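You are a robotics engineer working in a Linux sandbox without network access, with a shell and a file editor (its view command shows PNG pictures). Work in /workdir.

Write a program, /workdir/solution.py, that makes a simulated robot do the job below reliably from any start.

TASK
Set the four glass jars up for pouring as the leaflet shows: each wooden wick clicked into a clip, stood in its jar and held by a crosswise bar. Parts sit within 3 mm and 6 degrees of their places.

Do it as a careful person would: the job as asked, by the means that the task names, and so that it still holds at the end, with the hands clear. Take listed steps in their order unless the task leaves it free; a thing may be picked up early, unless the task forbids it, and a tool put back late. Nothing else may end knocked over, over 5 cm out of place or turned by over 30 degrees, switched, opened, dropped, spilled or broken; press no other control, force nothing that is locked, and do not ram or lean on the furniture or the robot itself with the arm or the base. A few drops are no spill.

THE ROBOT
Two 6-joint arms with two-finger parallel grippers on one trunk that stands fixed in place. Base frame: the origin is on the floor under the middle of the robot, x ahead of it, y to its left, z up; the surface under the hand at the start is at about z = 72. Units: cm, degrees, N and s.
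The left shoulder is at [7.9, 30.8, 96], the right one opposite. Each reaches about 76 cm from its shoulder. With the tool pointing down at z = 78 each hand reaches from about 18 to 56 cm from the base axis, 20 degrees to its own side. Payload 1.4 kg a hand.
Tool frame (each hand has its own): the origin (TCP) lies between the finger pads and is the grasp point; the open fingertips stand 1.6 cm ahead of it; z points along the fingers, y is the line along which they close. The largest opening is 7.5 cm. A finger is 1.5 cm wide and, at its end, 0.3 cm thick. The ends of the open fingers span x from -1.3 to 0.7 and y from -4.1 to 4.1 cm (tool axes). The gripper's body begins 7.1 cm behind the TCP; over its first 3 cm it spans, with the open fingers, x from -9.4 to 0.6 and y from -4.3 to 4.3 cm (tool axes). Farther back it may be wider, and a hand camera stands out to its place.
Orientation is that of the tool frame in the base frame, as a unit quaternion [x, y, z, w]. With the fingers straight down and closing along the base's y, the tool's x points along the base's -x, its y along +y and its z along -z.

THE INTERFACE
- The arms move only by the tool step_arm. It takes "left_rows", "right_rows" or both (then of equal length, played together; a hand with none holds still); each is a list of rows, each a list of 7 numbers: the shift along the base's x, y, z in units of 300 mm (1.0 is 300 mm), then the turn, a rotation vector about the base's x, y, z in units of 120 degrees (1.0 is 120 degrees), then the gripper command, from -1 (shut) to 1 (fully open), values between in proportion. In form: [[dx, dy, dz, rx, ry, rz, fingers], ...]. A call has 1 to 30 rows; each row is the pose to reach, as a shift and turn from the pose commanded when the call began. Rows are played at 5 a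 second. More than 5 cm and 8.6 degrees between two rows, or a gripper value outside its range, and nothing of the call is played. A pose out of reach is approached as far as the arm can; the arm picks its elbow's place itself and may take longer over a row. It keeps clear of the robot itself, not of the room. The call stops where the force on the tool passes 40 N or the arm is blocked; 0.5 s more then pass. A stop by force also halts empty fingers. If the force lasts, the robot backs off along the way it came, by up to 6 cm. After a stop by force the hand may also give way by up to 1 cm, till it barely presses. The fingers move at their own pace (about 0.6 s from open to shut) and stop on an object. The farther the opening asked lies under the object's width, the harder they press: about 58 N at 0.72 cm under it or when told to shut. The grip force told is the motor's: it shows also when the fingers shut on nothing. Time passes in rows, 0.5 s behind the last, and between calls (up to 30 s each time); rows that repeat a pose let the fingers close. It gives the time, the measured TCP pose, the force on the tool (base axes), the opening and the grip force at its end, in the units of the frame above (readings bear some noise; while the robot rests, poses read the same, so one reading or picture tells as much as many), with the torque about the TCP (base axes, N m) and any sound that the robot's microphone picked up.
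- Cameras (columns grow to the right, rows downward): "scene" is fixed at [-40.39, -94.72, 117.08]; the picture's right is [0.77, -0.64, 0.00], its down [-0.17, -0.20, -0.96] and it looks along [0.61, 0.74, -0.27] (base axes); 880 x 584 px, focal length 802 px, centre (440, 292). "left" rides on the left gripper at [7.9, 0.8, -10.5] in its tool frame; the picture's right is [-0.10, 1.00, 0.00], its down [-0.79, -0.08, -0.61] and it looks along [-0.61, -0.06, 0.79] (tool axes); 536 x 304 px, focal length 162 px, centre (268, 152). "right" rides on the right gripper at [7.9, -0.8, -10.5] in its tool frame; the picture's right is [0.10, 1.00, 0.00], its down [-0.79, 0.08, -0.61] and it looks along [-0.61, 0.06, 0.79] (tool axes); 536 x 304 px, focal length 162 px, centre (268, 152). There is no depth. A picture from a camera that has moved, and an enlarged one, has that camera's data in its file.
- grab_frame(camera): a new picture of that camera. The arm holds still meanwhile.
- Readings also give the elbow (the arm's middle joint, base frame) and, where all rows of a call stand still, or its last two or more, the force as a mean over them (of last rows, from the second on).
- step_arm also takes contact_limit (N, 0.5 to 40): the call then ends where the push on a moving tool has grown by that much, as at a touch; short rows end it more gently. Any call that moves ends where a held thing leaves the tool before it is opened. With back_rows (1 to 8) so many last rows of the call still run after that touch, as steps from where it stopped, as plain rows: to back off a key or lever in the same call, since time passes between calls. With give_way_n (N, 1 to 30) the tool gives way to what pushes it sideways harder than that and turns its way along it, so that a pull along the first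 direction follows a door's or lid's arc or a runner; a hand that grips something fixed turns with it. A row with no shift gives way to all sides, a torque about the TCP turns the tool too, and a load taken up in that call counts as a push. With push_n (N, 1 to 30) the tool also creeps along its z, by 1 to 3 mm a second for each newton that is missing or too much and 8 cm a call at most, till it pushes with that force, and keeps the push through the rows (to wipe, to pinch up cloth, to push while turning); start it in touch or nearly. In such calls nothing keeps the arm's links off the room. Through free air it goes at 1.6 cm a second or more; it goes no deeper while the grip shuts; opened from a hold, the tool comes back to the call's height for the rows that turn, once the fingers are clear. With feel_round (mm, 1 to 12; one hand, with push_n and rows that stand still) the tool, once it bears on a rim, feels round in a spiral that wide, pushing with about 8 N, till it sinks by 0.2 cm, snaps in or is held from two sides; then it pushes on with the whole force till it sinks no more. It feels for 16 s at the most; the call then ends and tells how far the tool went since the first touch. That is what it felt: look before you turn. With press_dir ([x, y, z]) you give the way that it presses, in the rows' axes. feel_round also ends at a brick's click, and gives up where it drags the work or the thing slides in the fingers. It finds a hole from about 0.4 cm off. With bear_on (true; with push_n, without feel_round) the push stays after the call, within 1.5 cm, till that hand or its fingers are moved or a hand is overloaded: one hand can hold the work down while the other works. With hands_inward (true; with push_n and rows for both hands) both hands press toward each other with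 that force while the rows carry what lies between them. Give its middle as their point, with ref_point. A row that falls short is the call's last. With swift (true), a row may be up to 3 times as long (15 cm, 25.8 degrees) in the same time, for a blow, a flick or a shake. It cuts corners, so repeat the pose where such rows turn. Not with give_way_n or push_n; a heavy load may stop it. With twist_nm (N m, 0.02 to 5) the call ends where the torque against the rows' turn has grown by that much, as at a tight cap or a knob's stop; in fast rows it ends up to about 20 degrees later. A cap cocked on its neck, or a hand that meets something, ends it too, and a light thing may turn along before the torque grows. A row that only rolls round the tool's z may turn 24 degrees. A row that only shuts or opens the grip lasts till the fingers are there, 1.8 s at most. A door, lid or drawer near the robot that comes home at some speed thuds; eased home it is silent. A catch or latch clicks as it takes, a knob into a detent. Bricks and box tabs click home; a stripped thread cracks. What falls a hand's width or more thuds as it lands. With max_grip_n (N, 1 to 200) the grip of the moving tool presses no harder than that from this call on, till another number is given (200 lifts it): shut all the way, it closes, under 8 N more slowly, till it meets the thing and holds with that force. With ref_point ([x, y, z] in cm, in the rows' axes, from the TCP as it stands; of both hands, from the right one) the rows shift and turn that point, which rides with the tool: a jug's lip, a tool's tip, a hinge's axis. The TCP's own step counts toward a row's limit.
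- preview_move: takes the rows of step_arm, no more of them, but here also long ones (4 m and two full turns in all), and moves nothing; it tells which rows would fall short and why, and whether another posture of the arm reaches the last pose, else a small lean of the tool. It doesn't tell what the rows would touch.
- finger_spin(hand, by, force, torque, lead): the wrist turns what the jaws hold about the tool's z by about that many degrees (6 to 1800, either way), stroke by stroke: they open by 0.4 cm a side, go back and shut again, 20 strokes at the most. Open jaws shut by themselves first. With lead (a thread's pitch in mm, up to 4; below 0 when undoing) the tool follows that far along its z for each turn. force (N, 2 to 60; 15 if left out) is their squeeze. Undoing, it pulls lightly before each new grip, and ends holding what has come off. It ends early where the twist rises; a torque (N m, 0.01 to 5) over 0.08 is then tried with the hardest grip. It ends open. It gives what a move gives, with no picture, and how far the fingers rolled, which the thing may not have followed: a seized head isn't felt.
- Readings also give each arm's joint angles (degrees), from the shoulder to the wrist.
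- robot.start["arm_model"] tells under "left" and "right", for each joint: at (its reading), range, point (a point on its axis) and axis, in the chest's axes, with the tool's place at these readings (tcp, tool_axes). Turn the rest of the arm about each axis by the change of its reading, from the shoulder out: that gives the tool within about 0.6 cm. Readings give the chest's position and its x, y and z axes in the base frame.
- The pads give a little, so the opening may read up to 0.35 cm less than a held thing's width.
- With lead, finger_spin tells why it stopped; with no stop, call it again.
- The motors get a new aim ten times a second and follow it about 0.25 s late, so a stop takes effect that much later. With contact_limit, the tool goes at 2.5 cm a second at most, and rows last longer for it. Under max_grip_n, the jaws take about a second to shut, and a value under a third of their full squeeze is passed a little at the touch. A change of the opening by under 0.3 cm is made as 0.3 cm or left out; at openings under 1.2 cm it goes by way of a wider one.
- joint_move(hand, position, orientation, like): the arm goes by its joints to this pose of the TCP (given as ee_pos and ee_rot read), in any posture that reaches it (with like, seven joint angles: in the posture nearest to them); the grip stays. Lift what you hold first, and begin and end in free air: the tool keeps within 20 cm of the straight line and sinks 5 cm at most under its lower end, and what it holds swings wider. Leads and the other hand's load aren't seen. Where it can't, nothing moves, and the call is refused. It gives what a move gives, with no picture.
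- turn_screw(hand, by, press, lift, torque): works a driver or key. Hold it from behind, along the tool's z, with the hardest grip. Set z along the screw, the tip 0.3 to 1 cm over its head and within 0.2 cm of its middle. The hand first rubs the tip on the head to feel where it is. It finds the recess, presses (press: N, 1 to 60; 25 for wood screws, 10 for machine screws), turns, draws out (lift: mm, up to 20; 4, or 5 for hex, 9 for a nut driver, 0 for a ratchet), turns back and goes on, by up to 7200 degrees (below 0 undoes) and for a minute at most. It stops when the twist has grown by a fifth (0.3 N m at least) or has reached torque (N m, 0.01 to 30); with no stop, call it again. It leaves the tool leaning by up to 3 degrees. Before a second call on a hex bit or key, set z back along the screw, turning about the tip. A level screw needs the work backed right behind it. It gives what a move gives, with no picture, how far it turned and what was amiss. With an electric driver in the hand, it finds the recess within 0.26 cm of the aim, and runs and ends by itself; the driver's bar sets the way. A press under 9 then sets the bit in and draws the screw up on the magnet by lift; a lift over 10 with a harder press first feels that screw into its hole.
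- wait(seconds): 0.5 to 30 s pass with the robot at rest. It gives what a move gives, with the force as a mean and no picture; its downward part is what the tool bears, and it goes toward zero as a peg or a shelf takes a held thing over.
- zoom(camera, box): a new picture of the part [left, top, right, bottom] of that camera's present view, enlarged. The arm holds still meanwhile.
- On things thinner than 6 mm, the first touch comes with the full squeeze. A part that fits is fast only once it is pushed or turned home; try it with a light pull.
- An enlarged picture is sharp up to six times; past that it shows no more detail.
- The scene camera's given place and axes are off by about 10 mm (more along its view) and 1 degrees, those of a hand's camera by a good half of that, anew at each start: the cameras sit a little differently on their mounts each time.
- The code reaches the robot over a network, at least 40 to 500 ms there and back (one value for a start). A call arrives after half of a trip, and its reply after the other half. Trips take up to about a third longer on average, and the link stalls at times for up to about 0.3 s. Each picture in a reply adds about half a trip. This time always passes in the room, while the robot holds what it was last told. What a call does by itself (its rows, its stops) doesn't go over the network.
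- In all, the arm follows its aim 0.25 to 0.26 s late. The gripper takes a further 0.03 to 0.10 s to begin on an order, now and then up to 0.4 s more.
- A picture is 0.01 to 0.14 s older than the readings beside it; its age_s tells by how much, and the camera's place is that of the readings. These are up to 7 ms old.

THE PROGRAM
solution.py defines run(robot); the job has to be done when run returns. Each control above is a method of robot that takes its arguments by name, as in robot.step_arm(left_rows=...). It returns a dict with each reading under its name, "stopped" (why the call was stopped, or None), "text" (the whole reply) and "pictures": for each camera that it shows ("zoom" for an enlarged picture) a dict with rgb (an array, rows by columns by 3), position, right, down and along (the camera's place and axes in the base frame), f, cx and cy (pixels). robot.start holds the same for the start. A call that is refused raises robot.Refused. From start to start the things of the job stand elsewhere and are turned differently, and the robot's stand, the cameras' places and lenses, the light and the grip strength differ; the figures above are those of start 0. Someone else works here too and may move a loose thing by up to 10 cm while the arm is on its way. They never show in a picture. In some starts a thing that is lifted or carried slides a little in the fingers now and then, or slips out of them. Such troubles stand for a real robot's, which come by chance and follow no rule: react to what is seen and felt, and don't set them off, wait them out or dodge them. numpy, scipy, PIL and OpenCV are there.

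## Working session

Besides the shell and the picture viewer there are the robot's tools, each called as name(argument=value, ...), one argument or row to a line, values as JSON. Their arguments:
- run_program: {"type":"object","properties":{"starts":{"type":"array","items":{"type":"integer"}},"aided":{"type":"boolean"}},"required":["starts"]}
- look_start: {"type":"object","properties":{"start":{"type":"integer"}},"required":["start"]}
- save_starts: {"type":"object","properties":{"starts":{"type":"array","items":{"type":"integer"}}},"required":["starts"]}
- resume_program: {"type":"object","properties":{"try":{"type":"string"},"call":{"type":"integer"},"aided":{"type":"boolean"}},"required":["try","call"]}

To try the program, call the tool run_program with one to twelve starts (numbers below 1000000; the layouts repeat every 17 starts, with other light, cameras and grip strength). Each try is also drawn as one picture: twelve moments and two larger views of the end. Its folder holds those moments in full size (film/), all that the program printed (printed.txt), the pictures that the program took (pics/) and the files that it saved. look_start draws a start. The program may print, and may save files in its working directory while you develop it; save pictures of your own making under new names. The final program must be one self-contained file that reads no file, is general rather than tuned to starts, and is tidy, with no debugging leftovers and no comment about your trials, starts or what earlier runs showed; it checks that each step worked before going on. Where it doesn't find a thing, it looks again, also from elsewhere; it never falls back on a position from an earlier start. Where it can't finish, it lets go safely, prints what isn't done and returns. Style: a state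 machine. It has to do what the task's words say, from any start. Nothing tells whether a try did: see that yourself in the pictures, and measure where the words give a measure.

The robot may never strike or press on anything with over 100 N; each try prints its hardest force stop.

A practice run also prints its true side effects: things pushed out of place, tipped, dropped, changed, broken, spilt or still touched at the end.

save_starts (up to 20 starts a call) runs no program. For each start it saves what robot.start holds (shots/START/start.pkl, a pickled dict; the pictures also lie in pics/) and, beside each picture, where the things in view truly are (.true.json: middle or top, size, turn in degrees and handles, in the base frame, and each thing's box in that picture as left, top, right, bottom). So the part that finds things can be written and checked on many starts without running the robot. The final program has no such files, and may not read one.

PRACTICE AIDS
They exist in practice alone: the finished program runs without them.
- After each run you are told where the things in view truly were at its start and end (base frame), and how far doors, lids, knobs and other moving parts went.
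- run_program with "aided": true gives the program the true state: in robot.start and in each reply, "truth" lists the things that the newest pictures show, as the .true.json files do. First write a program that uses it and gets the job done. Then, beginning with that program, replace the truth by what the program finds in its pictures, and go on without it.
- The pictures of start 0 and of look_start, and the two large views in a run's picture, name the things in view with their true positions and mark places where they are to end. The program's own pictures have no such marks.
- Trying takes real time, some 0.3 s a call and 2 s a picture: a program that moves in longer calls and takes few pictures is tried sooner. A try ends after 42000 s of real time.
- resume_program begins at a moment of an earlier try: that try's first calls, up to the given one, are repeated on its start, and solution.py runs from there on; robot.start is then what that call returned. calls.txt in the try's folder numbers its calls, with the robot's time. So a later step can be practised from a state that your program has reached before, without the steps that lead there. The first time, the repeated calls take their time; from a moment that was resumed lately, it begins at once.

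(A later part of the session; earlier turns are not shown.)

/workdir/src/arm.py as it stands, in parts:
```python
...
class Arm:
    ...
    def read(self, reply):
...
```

run_program(
  starts=[89,90,91,92,93,94,95,96,97,99,100,101],
)

```text
start 89: the program ran to its end; ended at 1094 s after 713 calls; force stops 0; side effects: none; picture: runs/038_start89/film.png
truly, at the start (base frame, cm): pouring jig middle [45.7, 9.0, 73.4], turned -96.0 degrees; glass jar middle [43.1, 42.9, 75.8], turned 100.0 degrees; wick clip middle [48.8, -14.5, 73.4], turned 108.0 degrees; centring bar middle [34.4, -13.7, 73.2], turned -16.0 degrees; glass jar middle [41.9, 34.4, 75.8], turned -90.0 degrees; wick clip middle [46.7, -20.9, 73.4], turned -3.0 degrees; centring bar middle [38.5, -20.4, 73.6], turned -3.0 degrees; glass jar middle [51.1, 34.4, 75.8], turned -90.0 degrees; wick clip middle [46.4, -26.3, 73.4], turned -3.0 degrees; centring bar middle [38.1, -25.8, 73.6], turned -3.0 degrees; glass jar middle [51.1, 43.6, 75.8], turned -90.0 degrees; wick clip middle [46.9, -32.7, 73.4], turned 31.0 degrees; centring bar middle [40.4, -34.7, 73.2], turned 138.0 degrees; wooden wick middle [53.1, -15.7, 77.5], turned -3.0 degrees; wooden wick middle [52.7, -21.3, 77.5], turned -3.0 degrees; wooden wick middle [52.4, -26.5, 77.5], turned -3.0 degrees
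truly, at the end (base frame, cm): pouring jig middle [45.7, 9.0, 73.4], turned -96.0 degrees; glass jar middle [46.2, 13.2, 76.4], turned 114.0 degrees; wick clip middle [45.4, 5.0, 74.1], turned -6.0 degrees; centring bar middle [47.0, 21.4, 79.9], turned -7.0 degrees; glass jar middle [45.3, 5.0, 76.4], turned -116.0 degrees; wick clip middle [47.1, 21.3, 74.1], turned -7.0 degrees; centring bar middle [46.1, 13.3, 79.9], turned 173.0 degrees; glass jar middle [44.3, -3.1, 76.4], turned -137.0 degrees; wick clip middle [46.2, 13.2, 74.1], turned -7.0 degrees; centring bar middle [44.4, -3.1, 79.9], turned -7.0 degrees; glass jar middle [47.0, 21.3, 76.4], turned -97.0 degrees; wick clip middle [44.5, -3.1, 74.1], turned -5.0 degrees; centring bar middle [45.4, 5.1, 79.9], turned 173.0 degrees; wooden wick middle [47.1, 21.3, 78.4], turned -7.0 degrees; wooden wick middle [46.2, 13.2, 78.4], turned -7.0 degrees; wooden wick middle [45.4, 5.0, 78.4], turned -6.0 degrees
all four jars are set up

start 90: the program ran to its end; ended at 1136 s after 676 calls; force stops 0; side effects: none; picture: runs/038_start90/film.png
truly, at the start (base frame, cm): pouring jig middle [48.7, 27.9, 73.4], turned -90.0 degrees; glass jar middle [41.9, 63.6, 75.8], turned -90.0 degrees; wick clip middle [46.2, 5.0, 73.4], turned 153.0 degrees; centring bar middle [39.7, 3.6, 73.6], turned 0.0 degrees; glass jar middle [43.0, 55.1, 75.8], turned 52.0 degrees; wick clip middle [50.3, -0.8, 73.4], turned 110.0 degrees; centring bar middle [39.7, -1.8, 73.6], turned 0.0 degrees; glass jar middle [51.1, 54.4, 75.8], turned -90.0 degrees; wick clip middle [47.4, -8.6, 73.4], turned 136.0 degrees; centring bar middle [39.7, -7.2, 73.6], turned 0.0 degrees; glass jar middle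 [51.1, 63.6, 75.8], turned -90.0 degrees; wick clip middle [50.7, -17.9, 72.6], turned -78.0 degrees; centring bar middle [35.3, -15.1, 73.2], turned 179.0 degrees; wooden wick middle [54.0, 3.7, 77.5], turned 0.0 degrees; wooden wick middle [54.0, -1.9, 77.5], turned 0.0 degrees; wooden wick middle [54.0, -7.1, 77.5], turned 0.0 degrees
truly, at the end (base frame, cm): pouring jig middle [48.7, 27.9, 73.4], turned -90.0 degrees; glass jar middle [48.6, 32.0, 76.4], turned -90.0 degrees; wick clip middle [48.7, 40.2, 74.1], turned -180.0 degrees; centring bar middle [48.6, 40.1, 79.9], turned 1.0 degrees; glass jar middle [48.7, 23.7, 76.4], turned -8.0 degrees; wick clip middle [48.7, 32.0, 74.1], turned -180.0 degrees; centring bar middle [48.6, 31.9, 79.9], turned 0.0 degrees; glass jar middle [48.7, 15.6, 76.4], turned -131.0 degrees; wick clip middle [48.8, 23.8, 74.1], turned 180.0 degrees; centring bar middle [48.7, 23.8, 79.9], turned 1.0 degrees; glass jar middle [48.6, 40.1, 76.4], turned -130.0 degrees; wick clip middle [48.8, 15.6, 74.2], turned -180.0 degrees; centring bar middle [48.7, 15.6, 79.9], turned -178.0 degrees; wooden wick middle [48.7, 40.2, 78.4], turned 0.0 degrees; wooden wick middle [48.7, 32.0, 78.4], turned 0.0 degrees; wooden wick middle [48.8, 23.8, 78.4], turned 0.0 degrees
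all four jars are set up

start 91: the program ran to its end; ended at 886 s after 695 calls; force stops 0; side effects: none; picture: runs/038_start91/film.png
truly, at the start (base frame, cm): pouring jig middle [43.5, 24.9, 73.4], turned -61.0 degrees; glass jar middle [41.9, 58.6, 75.8], turned -90.0 degrees; wick clip middle [46.4, 0.6, 73.4], turned 160.0 degrees; centring bar middle [39.7, -1.4, 73.6], turned 0.0 degrees; glass jar middle [41.9, 49.4, 75.8], turned -90.0 degrees; wick clip middle [46.4, -8.4, 73.4], turned -135.0 degrees; centring bar middle [39.7, -6.8, 73.6], turned 0.0 degrees; glass jar middle [51.1, 49.4, 75.8], turned -90.0 degrees; wick clip middle [48.0, -12.2, 73.4], turned 0.0 degrees; centring bar middle [39.7, -12.2, 73.6], turned 0.0 degrees; glass jar middle [51.1, 58.6, 75.8], turned -90.0 degrees; wick clip middle [44.1, -24.3, 72.6], turned 71.0 degrees; centring bar middle [36.4, -19.6, 73.2], turned -22.0 degrees; wooden wick middle [54.0, -1.3, 77.5], turned 0.0 degrees; wooden wick middle [54.0, -6.9, 77.5], turned 0.0 degrees; wooden wick middle [54.0, -12.1, 77.5], turned 0.0 degrees
truly, at the end (base frame, cm): pouring jig middle [43.5, 24.9, 73.4], turned -61.0 degrees; glass jar middle [41.5, 28.5, 76.4], turned -121.0 degrees; wick clip middle [37.6, 35.7, 74.1], turned -152.0 degrees; centring bar middle [37.5, 35.6, 79.9], turned 29.0 degrees; glass jar middle [45.4, 21.3, 76.4], turned -121.0 degrees; wick clip middle [41.5, 28.5, 74.1], turned 29.0 degrees; centring bar middle [41.5, 28.5, 79.9], turned 29.0 degrees; glass jar middle [49.4, 14.2, 76.4], turned -102.0 degrees; wick clip middle [45.6, 21.3, 74.1], turned -151.0 degrees; centring bar middle [45.4, 21.3, 79.9], turned 29.0 degrees; glass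 jar middle [37.5, 35.7, 76.4], turned -62.0 degrees; wick clip middle [49.3, 14.2, 74.2], turned -151.0 degrees; centring bar middle [49.4, 14.0, 79.9], turned 30.0 degrees; wooden wick middle [37.6, 35.7, 78.4], turned 29.0 degrees; wooden wick middle [41.5, 28.5, 78.4], turned -151.0 degrees; wooden wick middle [45.6, 21.3, 78.4], turned -151.0 degrees
all four jars are set up

start 92: the program ran to its end; ended at 1371 s after 1115 calls; force stops 0; side effects: none; picture: runs/038_start92/film.png
truly, at the start (base frame, cm): pouring jig middle [49.4, 11.1, 73.4], turned -90.0 degrees; glass jar middle [41.9, 48.6, 75.8], turned -90.0 degrees; wick clip middle [48.0, -11.4, 73.4], turned 0.0 degrees; centring bar middle [39.1, -9.4, 73.2], turned -86.0 degrees; glass jar middle [43.3, 41.1, 75.8], turned 106.0 degrees; wick clip middle [48.0, -16.8, 73.4], turned 0.0 degrees; centring bar middle [39.7, -16.8, 73.6], turned 0.0 degrees; glass jar middle [51.1, 39.4, 75.8], turned -90.0 degrees; wick clip middle [48.0, -22.2, 73.4], turned 0.0 degrees; centring bar middle [36.8, -24.0, 73.2], turned -5.0 degrees; glass jar middle [51.1, 48.6, 75.8], turned -90.0 degrees; wick clip middle [49.7, -32.3, 72.6], turned -81.0 degrees; centring bar middle [34.9, -31.3, 73.2], turned -145.0 degrees; wooden wick middle [54.0, -11.3, 77.5], turned 0.0 degrees; wooden wick middle [54.0, -16.9, 77.5], turned 0.0 degrees; wooden wick middle [54.0, -22.1, 77.5], turned 0.0 degrees
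truly, at the end (base frame, cm): pouring jig middle [49.4, 11.1, 73.4], turned -90.0 degrees; glass jar middle [49.3, 23.4, 76.4], turned -90.0 degrees; wick clip middle [49.3, 23.4, 74.1], turned 0.0 degrees; centring bar middle [49.4, 23.4, 79.9], turned -2.0 degrees; glass jar middle [49.3, 7.1, 76.4], turned 6.0 degrees; wick clip middle [49.4, 15.3, 74.1], turned 0.0 degrees; centring bar middle [49.3, 15.3, 79.9], turned 0.0 degrees; glass jar middle [49.4, -1.2, 76.4], turned -130.0 degrees; wick clip middle [49.4, 7.0, 74.1], turned 0.0 degrees; centring bar middle [49.3, 7.0, 79.9], turned 0.0 degrees; glass jar middle [49.4, 15.3, 76.4], turned -130.0 degrees; wick clip middle [49.5, -1.1, 74.1], turned 0.0 degrees; centring bar middle [49.4, -1.1, 79.9], turned -179.0 degrees; wooden wick middle [49.3, 23.4, 78.4], turned 0.0 degrees; wooden wick middle [49.4, 15.3, 78.4], turned 0.0 degrees; wooden wick middle [49.4, 7.0, 78.4], turned 0.0 degrees
the wick did not click
the wick did not click
the wick did not click
a clip is not where it was
all four jars are set up

start 93: the program ran to its end; ended at 880 s after 733 calls; force stops 0; side effects: none; picture: runs/038_start93/film.png
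truly, at the start (base frame, cm): pouring jig middle [46.3, 14.7, 73.4], turned -82.0 degrees; glass jar middle [41.6, 48.5, 75.8], turned -88.0 degrees; wick clip middle [48.0, -9.4, 73.4], turned 17.0 degrees; centring bar middle [34.2, -11.3, 73.2], turned 21.0 degrees; glass jar middle [41.9, 39.3, 75.8], turned -88.0 degrees; wick clip middle [46.0, -15.4, 73.4], turned -89.0 degrees; centring bar middle [39.7, -16.8, 73.6], turned 0.0 degrees; glass jar middle [51.1, 39.6, 75.8], turned -88.0 degrees; wick clip middle [48.0, -22.2, 73.4], turned 0.0 degrees; centring bar middle [39.7, -22.2, 73.6], turned 0.0 degrees; glass jar middle [49.2, 47.4, 75.8], turned 75.0 degrees; wick clip middle [38.2, -34.6, 72.6], turned -44.0 degrees; centring bar middle [39.7, -27.6, 73.6], turned 0.0 degrees; wooden wick middle [54.0, -11.3, 77.5], turned 0.0 degrees; wooden wick middle [54.0, -16.9, 77.5], turned 0.0 degrees; wooden wick middle [54.0, -22.1, 77.5], turned 0.0 degrees
truly, at the end (base frame, cm): pouring jig middle [46.3, 14.7, 73.4], turned -82.0 degrees; glass jar middle [44.7, 26.8, 76.4], turned -80.0 degrees; wick clip middle [44.7, 26.9, 74.1], turned 8.0 degrees; centring bar middle [45.7, 18.8, 79.9], turned 9.0 degrees; glass jar middle [47.9, 2.5, 76.4], turned -180.0 degrees; wick clip middle [46.9, 10.6, 74.1], turned -173.0 degrees; centring bar middle [44.6, 26.9, 79.9], turned -172.0 degrees; glass jar middle [46.9, 10.6, 76.4], turned 158.0 degrees; wick clip middle [45.8, 18.8, 74.1], turned 8.0 degrees; centring bar middle [46.8, 10.6, 79.9], turned 7.0 degrees; glass jar middle [45.8, 18.8, 76.4], turned 82.0 degrees; wick clip middle [47.9, 2.6, 74.1], turned 8.0 degrees; centring bar middle [47.9, 2.6, 79.9], turned 8.0 degrees; wooden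 wick middle [44.7, 26.9, 78.4], turned 7.0 degrees; wooden wick middle [45.8, 18.8, 78.4], turned 7.0 degrees; wooden wick middle [46.9, 10.6, 78.4], turned 8.0 degrees
all four jars are set up

start 94: the program ran to its end; ended at 976 s after 746 calls; force stops 0; side effects: none; picture: runs/038_start94/film.png
truly, at the start (base frame, cm): pouring jig middle [39.9, 16.9, 73.4], turned -98.0 degrees; glass jar middle [36.9, 53.6, 75.8], turned -90.0 degrees; wick clip middle [43.0, -6.4, 73.4], turned 0.0 degrees; centring bar middle [34.7, -6.4, 73.6], turned 0.0 degrees; glass jar middle [36.9, 44.4, 75.8], turned -90.0 degrees; wick clip middle [44.2, -12.9, 73.4], turned -48.0 degrees; centring bar middle [31.0, -12.5, 73.2], turned 4.0 degrees; glass jar middle [46.1, 44.4, 75.8], turned -90.0 degrees; wick clip middle [43.0, -17.2, 73.4], turned 0.0 degrees; centring bar middle [34.7, -17.2, 73.6], turned 0.0 degrees; glass jar middle [46.1, 53.6, 75.8], turned -90.0 degrees; wick clip middle [36.6, -28.6, 72.6], turned -12.0 degrees; centring bar middle [28.1, -26.4, 72.8], turned -84.0 degrees; wooden wick middle [49.0, -6.3, 77.5], turned 0.0 degrees; wooden wick middle [49.0, -11.9, 77.5], turned 0.0 degrees; wooden wick middle [49.0, -17.1, 77.5], turned 0.0 degrees
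truly, at the end (base frame, cm): pouring jig middle [39.9, 16.9, 73.4], turned -98.0 degrees; glass jar middle [40.5, 21.0, 76.4], turned -40.0 degrees; wick clip middle [40.6, 20.9, 74.1], turned -9.0 degrees; centring bar middle [41.7, 29.1, 79.9], turned -8.0 degrees; glass jar middle [39.4, 12.9, 76.4], turned -138.0 degrees; wick clip middle [41.7, 29.1, 74.1], turned -8.0 degrees; centring bar middle [40.5, 21.0, 79.9], turned -8.0 degrees; glass jar middle [38.2, 4.7, 76.4], turned -118.0 degrees; wick clip middle [39.3, 12.9, 74.1], turned -8.0 degrees; centring bar middle [39.3, 12.8, 79.9], turned -9.0 degrees; glass jar middle [41.7, 29.0, 76.4], turned -58.0 degrees; wick clip middle [38.1, 4.8, 74.1], turned -7.0 degrees; centring bar middle [38.2, 4.7, 79.9], turned -6.0 degrees; wooden wick middle [41.7, 29.1, 78.4], turned -8.0 degrees; wooden wick middle [40.6, 20.9, 78.4], turned -9.0 degrees; wooden wick middle [39.3, 12.9, 78.4], turned -9.0 degrees
all four jars are set up

start 95: the program ran to its end; ended at 15 s after 20 calls; force stops 0; side effects: none; picture: runs/038_start95/film.png
truly, at the start (base frame, cm): pouring jig middle [47.1, 8.1, 73.4], turned -89.0 degrees; glass jar middle [41.9, 43.6, 75.8], turned -90.0 degrees; wick clip middle [48.0, -16.4, 73.4], turned 0.0 degrees; centring bar middle [33.6, -13.0, 72.9], turned -118.0 degrees; glass jar middle [41.9, 34.4, 75.8], turned -90.0 degrees; wick clip middle [48.0, -21.8, 73.4], turned 0.0 degrees; centring bar middle [39.7, -21.8, 73.6], turned 0.0 degrees; glass jar middle [51.1, 34.4, 75.8], turned -90.0 degrees; wick clip middle [50.4, -28.2, 73.4], turned 146.0 degrees; centring bar middle [39.7, -27.2, 73.6], turned 0.0 degrees; glass jar middle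 [51.1, 43.6, 75.8], turned -90.0 degrees; wick clip middle [49.0, -36.6, 73.1], turned 82.0 degrees; centring bar middle [38.9, -37.9, 73.2], turned -165.0 degrees; wooden wick middle [54.0, -16.3, 77.5], turned 0.0 degrees; wooden wick middle [54.0, -21.9, 77.5], turned 0.0 degrees; wooden wick middle [54.0, -27.1, 77.5], turned 0.0 degrees
truly, at the end (base frame, cm): pouring jig middle [47.1, 8.1, 73.4], turned -89.0 degrees; glass jar middle [41.9, 43.6, 75.8], turned -90.0 degrees; wick clip middle [48.0, -16.4, 73.4], turned 0.0 degrees; centring bar middle [33.6, -13.0, 72.9], turned -118.0 degrees; glass jar middle [41.9, 34.4, 75.8], turned -90.0 degrees; wick clip middle [48.0, -21.8, 73.4], turned 0.0 degrees; centring bar middle [39.7, -21.8, 73.6], turned 0.0 degrees; glass jar middle [51.1, 34.4, 75.8], turned -90.0 degrees; wick clip middle [50.4, -28.2, 73.4], turned 146.0 degrees; centring bar middle [39.7, -27.2, 73.6], turned 0.0 degrees; glass jar middle [51.1, 43.6, 75.8], turned -90.0 degrees; wick clip middle [49.0, -36.6, 73.1], turned 82.0 degrees; centring bar middle [38.9, -37.9, 73.2], turned -165.0 degrees; wooden wick middle [54.0, -16.3, 77.5], turned 0.0 degrees; wooden wick middle [54.0, -21.9, 77.5], turned 0.0 degrees; wooden wick middle [54.0, -27.1, 77.5], turned 0.0 degrees
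the jig is not found
not done: jar at pocket 4, jar at pocket 3, jar at pocket 2, jar at pocket 1, clipped wick at pocket 1, clipped wick at pocket 2, clipped wick at pocket 3, clipped wick at pocket 4, bar at pocket 1, bar at pocket 2, bar at pocket 3, bar at pocket 4

start 96: the program ran to its end; ended at 772 s after 683 calls; force stops 0; side effects: none; picture: runs/038_start96/film.png
truly, at the start (base frame, cm): pouring jig middle [41.3, 17.0, 73.4], turned -83.0 degrees; glass jar middle [36.9, 53.6, 75.8], turned -90.0 degrees; wick clip middle [42.9, -5.3, 73.4], turned 51.0 degrees; centring bar middle [32.9, -6.5, 73.6], turned 1.0 degrees; glass jar middle [36.9, 44.4, 75.8], turned -90.0 degrees; wick clip middle [41.3, -11.7, 73.4], turned 1.0 degrees; centring bar middle [33.0, -11.9, 73.6], turned 1.0 degrees; glass jar middle [46.1, 44.4, 75.8], turned -90.0 degrees; wick clip middle [41.4, -17.1, 73.4], turned 1.0 degrees; centring bar middle [33.1, -17.3, 73.6], turned 1.0 degrees; glass jar middle [46.1, 53.6, 75.8], turned -90.0 degrees; wick clip middle [41.7, -20.6, 73.4], turned 87.0 degrees; centring bar middle [33.4, -26.8, 73.2], turned -162.0 degrees; wooden wick middle [47.2, -6.0, 77.5], turned 1.0 degrees; wooden wick middle [47.3, -11.6, 77.5], turned 1.0 degrees; wooden wick middle [47.4, -16.8, 77.5], turned 1.0 degrees
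truly, at the end (base frame, cm): pouring jig middle [41.3, 17.0, 73.4], turned -83.0 degrees; glass jar middle [40.8, 21.1, 76.4], turned -143.0 degrees; wick clip middle [39.9, 29.2, 74.1], turned 8.0 degrees; centring bar middle [39.8, 29.1, 79.9], turned 8.0 degrees; glass jar middle [41.9, 13.0, 76.4], turned -123.0 degrees; wick clip middle [40.8, 21.1, 74.1], turned 7.0 degrees; centring bar middle [40.8, 21.1, 79.9], turned 7.0 degrees; glass jar middle [42.8, 4.8, 76.4], turned -123.0 degrees; wick clip middle [43.0, 4.8, 74.2], turned 7.0 degrees; centring bar middle [41.9, 12.9, 79.9], turned 7.0 degrees; glass jar middle [39.8, 29.2, 76.4], turned -43.0 degrees; wick clip middle [41.8, 13.0, 74.1], turned 7.0 degrees; centring bar middle [42.8, 4.9, 79.9], turned -173.0 degrees; wooden wick middle [39.9, 29.2, 78.4], turned 8.0 degrees; wooden wick middle [40.8, 21.1, 78.4], turned 7.0 degrees; wooden wick middle [41.8, 13.0, 78.4], turned 7.0 degrees
all four jars are set up

start 97: the program ran to its end; ended at 1024 s after 863 calls; force stops 0; side effects: none; picture: runs/038_start97/film.png
truly, at the start (base frame, cm): pouring jig middle [40.2, 26.2, 73.4], turned 74.0 degrees; glass jar middle [36.9, 63.6, 75.8], turned -90.0 degrees; wick clip middle [43.0, 3.6, 73.4], turned 0.0 degrees; centring bar middle [27.9, 5.8, 72.8], turned 86.0 degrees; glass jar middle [36.9, 54.4, 75.8], turned -90.0 degrees; wick clip middle [43.0, -1.8, 73.4], turned 0.0 degrees; centring bar middle [34.7, -1.8, 73.6], turned 0.0 degrees; glass jar middle [46.1, 54.4, 75.8], turned -90.0 degrees; wick clip middle [45.4, -5.1, 73.4], turned 95.0 degrees; centring bar middle [34.7, -7.2, 73.6], turned 0.0 degrees; glass jar middle [46.1, 63.6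, 75.8], turned -90.0 degrees; wick clip middle [46.3, -19.5, 72.6], turned -172.0 degrees; centring bar middle [39.3, -14.3, 73.2], turned -108.0 degrees; wooden wick middle [49.0, 3.7, 77.5], turned 0.0 degrees; wooden wick middle [49.0, -1.9, 77.5], turned 0.0 degrees; wooden wick middle [49.0, -7.1, 77.5], turned 0.0 degrees
truly, at the end (base frame, cm): pouring jig middle [40.2, 26.2, 73.4], turned 74.0 degrees; glass jar middle [41.3, 30.1, 76.4], turned -65.0 degrees; wick clip middle [43.5, 38.0, 74.1], turned -15.0 degrees; centring bar middle [39.0, 22.2, 79.9], turned 164.0 degrees; glass jar middle [36.8, 14.4, 76.4], turned -146.0 degrees; wick clip middle [41.4, 30.1, 74.1], turned -16.0 degrees; centring bar middle [43.5, 38.1, 79.9], turned -15.0 degrees; glass jar middle [39.0, 22.2, 76.4], turned -126.0 degrees; wick clip middle [39.2, 22.1, 74.2], turned 164.0 degrees; centring bar middle [41.2, 30.1, 79.9], turned -16.0 degrees; glass jar middle [43.5, 38.0, 76.4], turned -106.0 degrees; wick clip middle [37.0, 14.4, 74.1], turned -16.0 degrees; centring bar middle [36.9, 14.3, 79.9], turned -15.0 degrees; wooden wick middle [43.5, 38.0, 78.4], turned -15.0 degrees; wooden wick middle [41.4, 30.1, 78.4], turned -16.0 degrees; wooden wick middle [39.2, 22.2, 78.4], turned -16.0 degrees
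the bar does not sit right
all four jars are set up

start 99: the program ran to its end; ended at 875 s after 714 calls; force stops 0; side effects: none; picture: runs/038_start99/film.png
truly, at the start (base frame, cm): pouring jig middle [48.7, 9.4, 73.4], turned -97.0 degrees; glass jar middle [46.9, 43.6, 75.8], turned -90.0 degrees; wick clip middle [52.8, -14.3, 73.4], turned 28.0 degrees; centring bar middle [40.9, -16.6, 73.2], turned -177.0 degrees; glass jar middle [46.9, 34.4, 75.8], turned -90.0 degrees; wick clip middle [51.7, -23.0, 73.4], turned 106.0 degrees; centring bar middle [44.7, -21.8, 73.6], turned 0.0 degrees; glass jar middle [56.1, 34.4, 75.8], turned -90.0 degrees; wick clip middle [53.0, -27.2, 73.4], turned 0.0 degrees; centring bar middle [44.7, -27.2, 73.6], turned 0.0 degrees; glass jar middle [56.1, 43.6, 75.8], turned -90.0 degrees; wick clip middle [45.7, -38.1, 72.6], turned 153.0 degrees; centring bar middle [42.9, -33.2, 73.6], turned 0.0 degrees; wooden wick middle [59.0, -16.3, 77.5], turned 0.0 degrees; wooden wick middle [59.0, -21.9, 77.5], turned 0.0 degrees; wooden wick middle [59.0, -27.1, 77.5], turned 0.0 degrees
truly, at the end (base frame, cm): pouring jig middle [48.7, 9.4, 73.4], turned -97.0 degrees; glass jar middle [49.1, 13.5, 76.4], turned -137.0 degrees; wick clip middle [50.2, 21.6, 74.1], turned -7.0 degrees; centring bar middle [49.1, 13.6, 79.9], turned 173.0 degrees; glass jar middle [47.2, -2.7, 76.4], turned -157.0 degrees; wick clip middle [48.4, 5.4, 74.1], turned 173.0 degrees; centring bar middle [50.1, 21.6, 79.9], turned 173.0 degrees; glass jar middle [48.2, 5.3, 76.4], turned -157.0 degrees; wick clip middle [49.2, 13.5, 74.1], turned -7.0 degrees; centring bar middle [48.2, 5.3, 79.9],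 turned -7.0 degrees; glass jar middle [50.1, 21.6, 76.4], turned -117.0 degrees; centring bar middle [47.3, -2.9, 79.9], turned -7.0 degrees; wooden wick middle [50.2, 21.6, 78.4], turned -7.0 degrees; wooden wick middle [49.2, 13.5, 78.4], turned -7.0 degrees; wooden wick middle [48.4, 5.4, 78.4], turned -7.0 degrees; wooden wick middle [47.3, -2.9, 78.4], turned -6.0 degrees
a bar is not where it was
all four jars are set up

start 100: the program ran to its end; ended at 1037 s after 821 calls; force stops 0; side effects: none; picture: runs/038_start100/film.png
truly, at the start (base frame, cm): pouring jig middle [51.6, 19.2, 73.4], turned -92.0 degrees; glass jar middle [46.9, 53.6, 75.8], turned -90.0 degrees; wick clip middle [49.2, -5.2, 73.4], turned -14.0 degrees; centring bar middle [40.7, -6.7, 73.2], turned 5.0 degrees; glass jar middle [46.9, 44.4, 75.8], turned -90.0 degrees; wick clip middle [55.5, -11.0, 73.4], turned 49.0 degrees; centring bar middle [44.7, -11.8, 73.6], turned 0.0 degrees; glass jar middle [56.1, 44.4, 75.8], turned -90.0 degrees; wick clip middle [51.0, -17.3, 73.4], turned -167.0 degrees; centring bar middle [44.7, -17.2, 73.6], turned 0.0 degrees; glass jar middle [56.1, 53.6, 75.8], turned -90.0 degrees; wick clip middle [47.3, -29.5, 72.6], turned 118.0 degrees; centring bar middle [40.0, -26.0, 73.2], turned -83.0 degrees; wooden wick middle [59.0, -6.3, 77.5], turned 0.0 degrees; wooden wick middle [59.0, -11.9, 77.5], turned 0.0 degrees; wooden wick middle [59.0, -17.1, 77.5], turned 0.0 degrees
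truly, at the end (base frame, cm): pouring jig middle [51.6, 19.2, 73.4], turned -92.0 degrees; glass jar middle [51.7, 23.3, 76.4], turned -93.0 degrees; wick clip middle [52.2, 31.4, 74.1], turned -3.0 degrees; centring bar middle [51.7, 23.3, 79.9], turned -2.0 degrees; glass jar middle [51.0, 6.8, 76.4], turned -112.0 degrees; wick clip middle [51.8, 23.3, 74.1], turned -2.0 degrees; centring bar middle [52.1, 31.4, 79.9], turned -6.0 degrees; glass jar middle [51.4, 15.1, 76.4], turned -113.0 degrees; wick clip middle [51.4, 15.1, 74.1], turned 178.0 degrees; centring bar middle [51.4, 15.1, 79.9], turned -1.0 degrees; glass jar middle [52.1, 31.5, 76.4], turned -112.0 degrees; wick clip middle [51.1, 6.9, 74.1], turned 178.0 degrees; centring bar middle [51.0, 6.9, 79.9], turned -2.0 degrees; wooden wick middle [51.1, 6.9, 78.4], turned -2.0 degrees; wooden wick middle [51.4, 15.1, 78.4], turned -2.0 degrees; wooden wick middle [52.2, 31.4, 78.4], turned -3.0 degrees
a bar is not where it was
all four jars are set up

start 101: the program ran to its end; ended at 1095 s after 756 calls; force stops 0; side effects: none; picture: runs/038_start101/film.png
truly, at the start (base frame, cm): pouring jig middle [49.3, 21.3, 73.4], turned -100.0 degrees; glass jar middle [46.9, 58.6, 75.8], turned -90.0 degrees; wick clip middle [50.3, -1.7, 73.4], turned -41.0 degrees; centring bar middle [43.5, -0.8, 73.6], turned 1.0 degrees; glass jar middle [46.9, 49.4, 75.8], turned -90.0 degrees; wick clip middle [53.0, -6.8, 73.4], turned 0.0 degrees; centring bar middle [44.7, -6.8, 73.6], turned 0.0 degrees; glass jar middle [56.1, 49.4, 75.8], turned -90.0 degrees; wick clip middle [53.0, -12.2, 73.4], turned 0.0 degrees; centring bar middle [44.7, -12.2, 73.6], turned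 0.0 degrees; glass jar middle [56.1, 58.6, 75.8], turned -90.0 degrees; wick clip middle [48.1, -17.6, 73.4], turned -58.0 degrees; centring bar middle [42.5, -22.4, 73.2], turned 104.0 degrees; wooden wick middle [59.0, -1.3, 77.5], turned 0.0 degrees; wooden wick middle [59.0, -6.9, 77.5], turned 0.0 degrees; wooden wick middle [59.0, -12.1, 77.5], turned 0.0 degrees
truly, at the end (base frame, cm): pouring jig middle [49.3, 21.3, 73.4], turned -100.0 degrees; glass jar middle [50.1, 25.4, 76.4], turned -100.0 degrees; wick clip middle [47.1, 9.1, 74.1], turned -10.0 degrees; centring bar middle [51.4, 33.5, 79.9], turned -10.0 degrees; glass jar middle [47.1, 9.2, 76.4], turned -120.0 degrees; wick clip middle [51.4, 33.4, 74.1], turned -10.0 degrees; centring bar middle [50.0, 25.4, 79.9], turned -9.0 degrees; glass jar middle [48.6, 17.2, 76.4], turned -140.0 degrees; wick clip middle [50.1, 25.4, 74.1], turned -11.0 degrees; centring bar middle [48.6, 17.2, 79.9], turned -8.0 degrees; glass jar middle [51.5, 33.4, 76.4], turned -146.0 degrees; wick clip middle [48.6, 17.2, 74.1], turned -10.0 degrees; centring bar middle [47.0, 9.1, 79.9], turned 170.0 degrees; wooden wick middle [47.1, 9.1, 78.4], turned -10.0 degrees; wooden wick middle [48.6, 17.2, 78.4], turned -10.0 degrees; wooden wick middle [50.1, 25.4, 78.4], turned -11.0 degrees
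all four jars are set up
```

```bash
cd /workdir && cut -c1-200 runs/038_start95/dbg.txt; ls runs/038_start95/pics; grep -h "calibrate" runs/03[3-8]*/dbg.txt | awk '{print int($5*50)/50}' | sort -n | uniq -c | tr '\n' ';'; grep -n "class Fingers" -A42 src/models.py
```

```text
[0 c0] == explore 0
[0 c1]   miss [-0.08 -0.55  0.09 -0.56  0.   -0.67] [ 1. -1.  1.  1. -1.  1.] [0.16 0.09 0.17] [ 0.6 -0.2  0.8]
[0 c4] calibrate left 0.34 [-0.48 -0.91  0.78  0.92  0.45 -0.45]
[0 c5]   miss [-0.02 -0.38  0.5  -0.36 -0.07 -0.37] [ 1.  1. -1.  1.  0.  1.] [-0.05  0.03 -0.  ] [-1.9  1.  -1.9]
[0 c8] calibrate left 0.4 [-0.15 -0.78  0.33  0.8   0.08 -0.63]
[0 c9]   miss [ 0.38 -0.54 -0.45  0.01  0.2   0.87] [-1. -1.  1. -1.  1. -1.] [ 0.15 -0.14  0.37] [-0.2 -1.  -0.7]
[0 c12] calibrate left 0.36 [ 0.2  -0.51 -0.35  0.74  0.42 -0.53]
[0 c13]   miss [-0.08 -0.04  0.52 -0.25  0.12  0.25] [ 1.  1. -1.  1. -1.  1.] [-0.09  0.05 -0.18] [-7.  -0.2 -3.9]
[0 c16] calibrate left 0.37 [ 0.14 -0.51 -0.31  0.72  0.55 -0.38]
[0 c17]   miss [-0.26 -0.29 -0.38  0.34 -0.2  -0.58] [ 1. -1.  1. -1. -1.  1.] [0.   0.1  0.28] [-0.9 -0.1  0.5]
[0 c20] calibrate left 0.38 [ 0.93  0.45 -0.06  0.11  0.29 -0.73]
[0 c20] == finish 14.1
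000_left.json
000_left.png
000_right.json
000_right.png
000_scene.json
000_scene.png
002_zoom.json
002_zoom.png
003_zoom.json
003_zoom.png
004_zoom.json
004_zoom.png
006_zoom.json
006_zoom.png
007_zoom.json
007_zoom.png
009_zoom.json
009_zoom.png
011_zoom.json
011_zoom.png
012_zoom.json
012_zoom.png
013_zoom.json
013_zoom.png
016_zoom.json
016_zoom.png
017_zoom.json
017_zoom.png
018_zoom.json
018_zoom.png
020_zoom.json
020_zoom.png
021_zoom.json
021_zoom.png
022_zoom.json
022_zoom.png
      1 0.34;      2 0.36;      1 0.38;      1 0.4;      1 0.66;      6 0.72;     18 0.74;     25 0.76;     22 0.78;     23 0.8;      7 0.82;164:class Fingers(Shape):
165-    """The fingers' outlines as their own camera sees them, in the tool frame less an origin."""
166-
167-    def __init__(self, width, origin):
168-        super().__init__(0.12)
169-        outer = [(0.65, 0.22, 1.46), (0.65, 0.29, 1.16), (0.65, 0.70, -1.19), (0.65, 2.44, -5.34)]
170-        inner = [(-0.57, 0, 1.46), (-1.33, 0, 0.66), (-1.73, 0, 0.16), (-2.42, 0, -0.84), (-4.0, 0, -3.34)]
171-        tip = [(0.65, 0.03, 1.59), (0.65, 0.15, 1.59)]
172-        for side in (-1, 1):
173-            for line, step in ((outer, None), (inner, None), (tip, 0.02)):
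174-                points = np.array([(x, side * (y + width / 2), z) for x, y, z in line]) - origin
175-                for a, b in zip(points, points[1:]):
176-                    self.edge(a, b, step)
177-
178-
179-def gripper_blocks(width):
180-    """The convex parts of a gripper, in its tool frame."""
181-    sections = [(1.62, -0.6, 0.25), (0.66, -1.4, 0.42), (-1.19, -2.7, 0.75), (-5.34, -5.4, 2.5), (-7.1, -6.6, 3.0)]
182-    blocks = [cuboid(-9.4, 0.65, -4.8, 4.8, -10.5, -7.0)]
183-    for side in (-1, 1):
184-        rings = [rectangle(x, 0.66, side * width / 2, side * (width / 2 + thick), z) for z, x, thick in sections]
185-        blocks += [np.vstack(pair) for pair in zip(rings, rings[1:])]
186-    return blocks
187-
188-
189-def hand_points(width):
190-    """Points all over a gripper, its camera and its wrist, in the tool frame."""
191-    points = []
192-    for z in (1.5, 0.6, -0.5, -1.6, -2.8, -4.2, -5.6):
193-        far, thick = (np.interp(-z, [-1.62, 1.19, 5.34], sizes) for sizes in ([-0.6, -2.7, -5.4], [0.25, 0.75, 2.5]))
194-        points += [(x, side * (width / 2 + thick), z) for x in np.linspace(far, 0.65, 3) for side in (-1, 1)]
195-    points += [(x, y, z) for x in np.linspace(-9.4, 0.6, 5) for y in (-4.8, -2.4, 0, 2.4, 4.8) for z in (-7.1, -10.1)]
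196-    points += [(x, y, -11.5) for x in (3, 5) for y in (-1.5, 1.5)]
197-    points += [(x, y, z) for x in (6.4, 8.2, 10) for y in (-2.6, 0, 2.6) for z in (-9.3, -13.3)]
198-    return np.vstack([points] + [circle(0, 0, z, 4, 8)[0] for z in (-14, -19)])
199-
200-
201-@dataclass(eq=False)
202-class Grasp:
203-    """One way to hold a thing. A makeshift one only serves to set a fallen thing up again."""
204-    tool: np.ndarray            # the tool's pose in the thing's frame
205-    width: float
206-    opening: float
```

```bash
cd /workdir && python3 - <<'EOF'
import cv2,numpy as np,json
f=['runs/038_start95/pics/000_left.png','runs/038_start95/pics/002_zoom.png','runs/038_start95/pics/003_zoom.png','runs/038_start95/pics/004_zoom.png']
import glob
g=sorted(glob.glob('runs/038_start96/pics/00[0-4]_*.png')); print(g)
f+=[x for x in g if 'zoom' in x][:1]+['runs/038_start96/pics/000_left.png']
ims=[cv2.resize(cv2.imread(x),(536,304)) for x in f]
cv2.imwrite('v/m.jpg',np.vstack([np.hstack(ims[i:i+2]) for i in range(0,6,2)]),[1,88])
for x in ('038_start95','038_start96'): print(open(f'runs/{x}/pics/000_left.json').read()[:600])
EOF
cat src/view.py | sed -n 1,54p; grep -n "^def track" -A52 src/shape.py
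```

```text
['runs/038_start96/pics/000_left.png', 'runs/038_start96/pics/000_right.png', 'runs/038_start96/pics/000_scene.png', 'runs/038_start96/pics/002_zoom.png', 'runs/038_start96/pics/003_zoom.png', 'runs/038_start96/pics/004_zoom.png']
{"position": [30.65, 42.2, 105.04], "right": [0.0841, 0.9964, 0.0137], "down": [0.7813, -0.0745, 0.6198], "along": [0.6186, -0.0415, -0.7847], "f": 162.5, "cx": 268.0, "cy": 152.0, "age_s": 0.12}
{"position": [28.07, 48.14, 104.96], "right": [0.0808, 0.9967, 0.0091], "down": [0.7783, -0.0688, 0.6242], "along": [0.6228, -0.0434, -0.7812], "f": 162.5, "cx": 268.0, "cy": 152.0, "age_s": 0.05}


class View:
    """A picture with its camera, whose axes are right, down and along."""

    def __init__(self, picture, eye=None):
        self.rgb = np.asarray(picture["rgb"])
        axes = np.array([picture["right"], picture["down"], picture["along"]], float).T
        self.eye = pose(Rotation.from_matrix(axes).as_matrix(), picture["position"]) if eye is None else eye
        self.told = self.eye  #D
        self.f, self.centre = picture["f"], np.array([picture["cx"], picture["cy"]], float) - 0.5
        self.size = np.array(self.rgb.shape[1::-1])
        self.tone = np.log(self.rgb.astype(np.float32) + 24)
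        self.hidden = np.zeros(self.rgb.shape[:2], np.uint8)
        self.blurs = {}

    def project(self, points):
        local = (np.asarray(points, float) - self.eye[:3, 3]) @ self.eye[:3, :3]
        return local[..., :2] / np.maximum(local[..., 2:], 1e-3) * self.f + self.centre

    def scale(self, point):
        """Pixels per centimetre at a point."""
        return self.f / np.maximum((np.asarray(point) - self.eye[:3, 3]) @ self.eye[:3, 2], 1.0)

    def shows(self, pixels, margin=3):
        inside = np.all((pixels >= margin) & (pixels <= self.size - 1 - margin), -1)
        at = np.clip(pixels, 0, self.size - 1).round().astype(int)
        return inside & (self.hidden[at[..., 1], at[..., 0]] == 0)

    def hide(self, corners, margin=0.1):
        """Leave out what a convex body covers."""
        corners = corners[(corners - self.eye[:3, 3]) @ self.eye[:3, 2] > 0.5]
        if len(corners) > 2:
            hull = cv2.convexHull(np.clip(self.project(corners), -9999, 9999).round().astype(np.int32))
            cv2.fillConvexPoly(self.hidden, hull, 1)
            cv2.polylines(self.hidden, [hull], True, 1, 1 + 2 * round(margin * float(self.scale(corners.mean(0)))))

    def soft(self, blur):
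        if blur not in self.blurs:
            self.blurs[blur] = cv2.GaussianBlur(self.tone, (0, 0), blur)
        return self.blurs[blur]

    def warmth(self, pixels):
        """How much redder than blue the picture is at these pixels."""
        return sample(self.soft(0.8), pixels) @ (1, 0, -1)


def sample(image, pixels):
    """The image's values at an array of pixels."""
    flat = np.asarray(pixels, np.float32).reshape(-1, 2)
    count = len(flat)
    flat = np.concatenate([flat, np.zeros((-count % 512, 2), np.float32)]).reshape(-1, 512, 2)
    values = cv2.remap(image, flat, None, cv2.INTER_LINEAR, borderMode=cv2.BORDER_REPLICATE)
    return values.reshape((-1,) + image.shape[2:])[:count].reshape(np.shape(pixels)[:-1] + image.shape[2:])
109:def track(views, shape, guess, spread, reaches=(8, 4, 2), start=None, pivot=None):
110-    """Fit a shape's edges to the views. spread: how far guess may be off."""
111-    prior = stiffness(spread, guess, guess if pivot is None else pivot)
112-    place = guess if start is None else start
113-    for reach in reaches:
114-        found = []
115-        for view in views:
116-            points, pixels, normals = traces(view, shape, place)
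117-            if len(points):
118-                offsets, strengths = edges_near(view, pixels, normals, reach, 0.8 if reach < 6 else 1.2)
119-                found.append((view, points, pixels, normals, offsets, strengths / (strengths + 0.03)))
120-        if sum(len(f[1]) for f in found) < 8:
121-            return Fit(place)
122-        for width in np.geomspace(reach * 0.6, max(reach * 0.25, 0.6), 5):
123-            matrix, vector, votes = prior.copy(), prior @ gap(place, guess), []
124-            for view, points, pixels, normals, offsets, strengths in found:
125-                world = apply(place, points)
126-                misses = offsets - np.sum((view.project(world) - pixels) * normals, 1)[:, None]
127-                weights = strengths ** 2 * np.exp(-0.5 * (misses / width) ** 2)
128-                nearest = weights.argmax(1)[:, None]
129-                miss, weight = (np.take_along_axis(a, nearest, 1)[:, 0] for a in (misses, weights))
130-                local = (world - view.eye[:3, 3]) @ view.eye[:3, :3]
131-                pull = np.c_[normals, -np.sum(normals * local[:, :2], 1) / local[:, 2]] * view.f / local[:, 2:]
132-                pull = pull @ view.eye[:3, :3].T
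133-                rows = np.c_[pull, np.cross(world - place[:3, 3], pull)]
134-                trust = weight / (1.5 + width) ** 2
135-                matrix += rows.T @ (rows * trust[:, None])
136-                vector += rows.T @ (trust * miss)
137-                votes.append(np.max(strengths * np.exp(-0.5 * (misses / 0.9) ** 2), 1))
138-            place = moved(place, np.linalg.solve(matrix, vector))
139-    votes, normals = np.concatenate(votes), np.vstack([f[3] for f in found])
140-    seen, every = normals.T @ (normals * votes[:, None]), normals.T @ normals
141-    least = linalg.eigh(seen + 2 * votes.mean() * np.eye(2), every + 2 * np.eye(2))[0][0]
142-    fit = Fit(place, (votes.mean() + least) / 2 * min(1.0, len(votes) / (0.2 * len(shape.points))))
143-    fit.count, fit.scatter = len(votes), np.linalg.inv(matrix)  #D
144-    return fit
145-
146-
147-def balance(directions):
148-    """Weights that add up to one and give the edges of either way an equal say."""
149-    spread = directions.T @ directions + 0.02 * len(directions) * np.eye(2) + 1e-9
150-    weights = np.sum(directions @ np.linalg.inv(spread) * directions, 1)
151-    return weights / max(weights.sum(), 1e-9)
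152-
153-
154-def edge_field(view, xs, ys, height, cell):
155-    """The directions (as doubled angles) of the picture's edges on a level grid."""
156-    grid = np.stack(np.broadcast_arrays(xs[None, :], ys[:, None], height), -1)
157-    pixels = view.project(grid)
158-    blur = float(np.clip(round(0.5 * cell * float(view.scale(grid.mean((0, 1)))), 1), 0.6, 4))
159-    flat = sample(view.soft(blur), pixels)
160-    gx, gy = (cv2.Sobel(flat, cv2.CV_32F, *order) / 8 for order in ((1, 0), (0, 1)))
161-    power = np.sum(gx * gx + gy * gy, 2)
```

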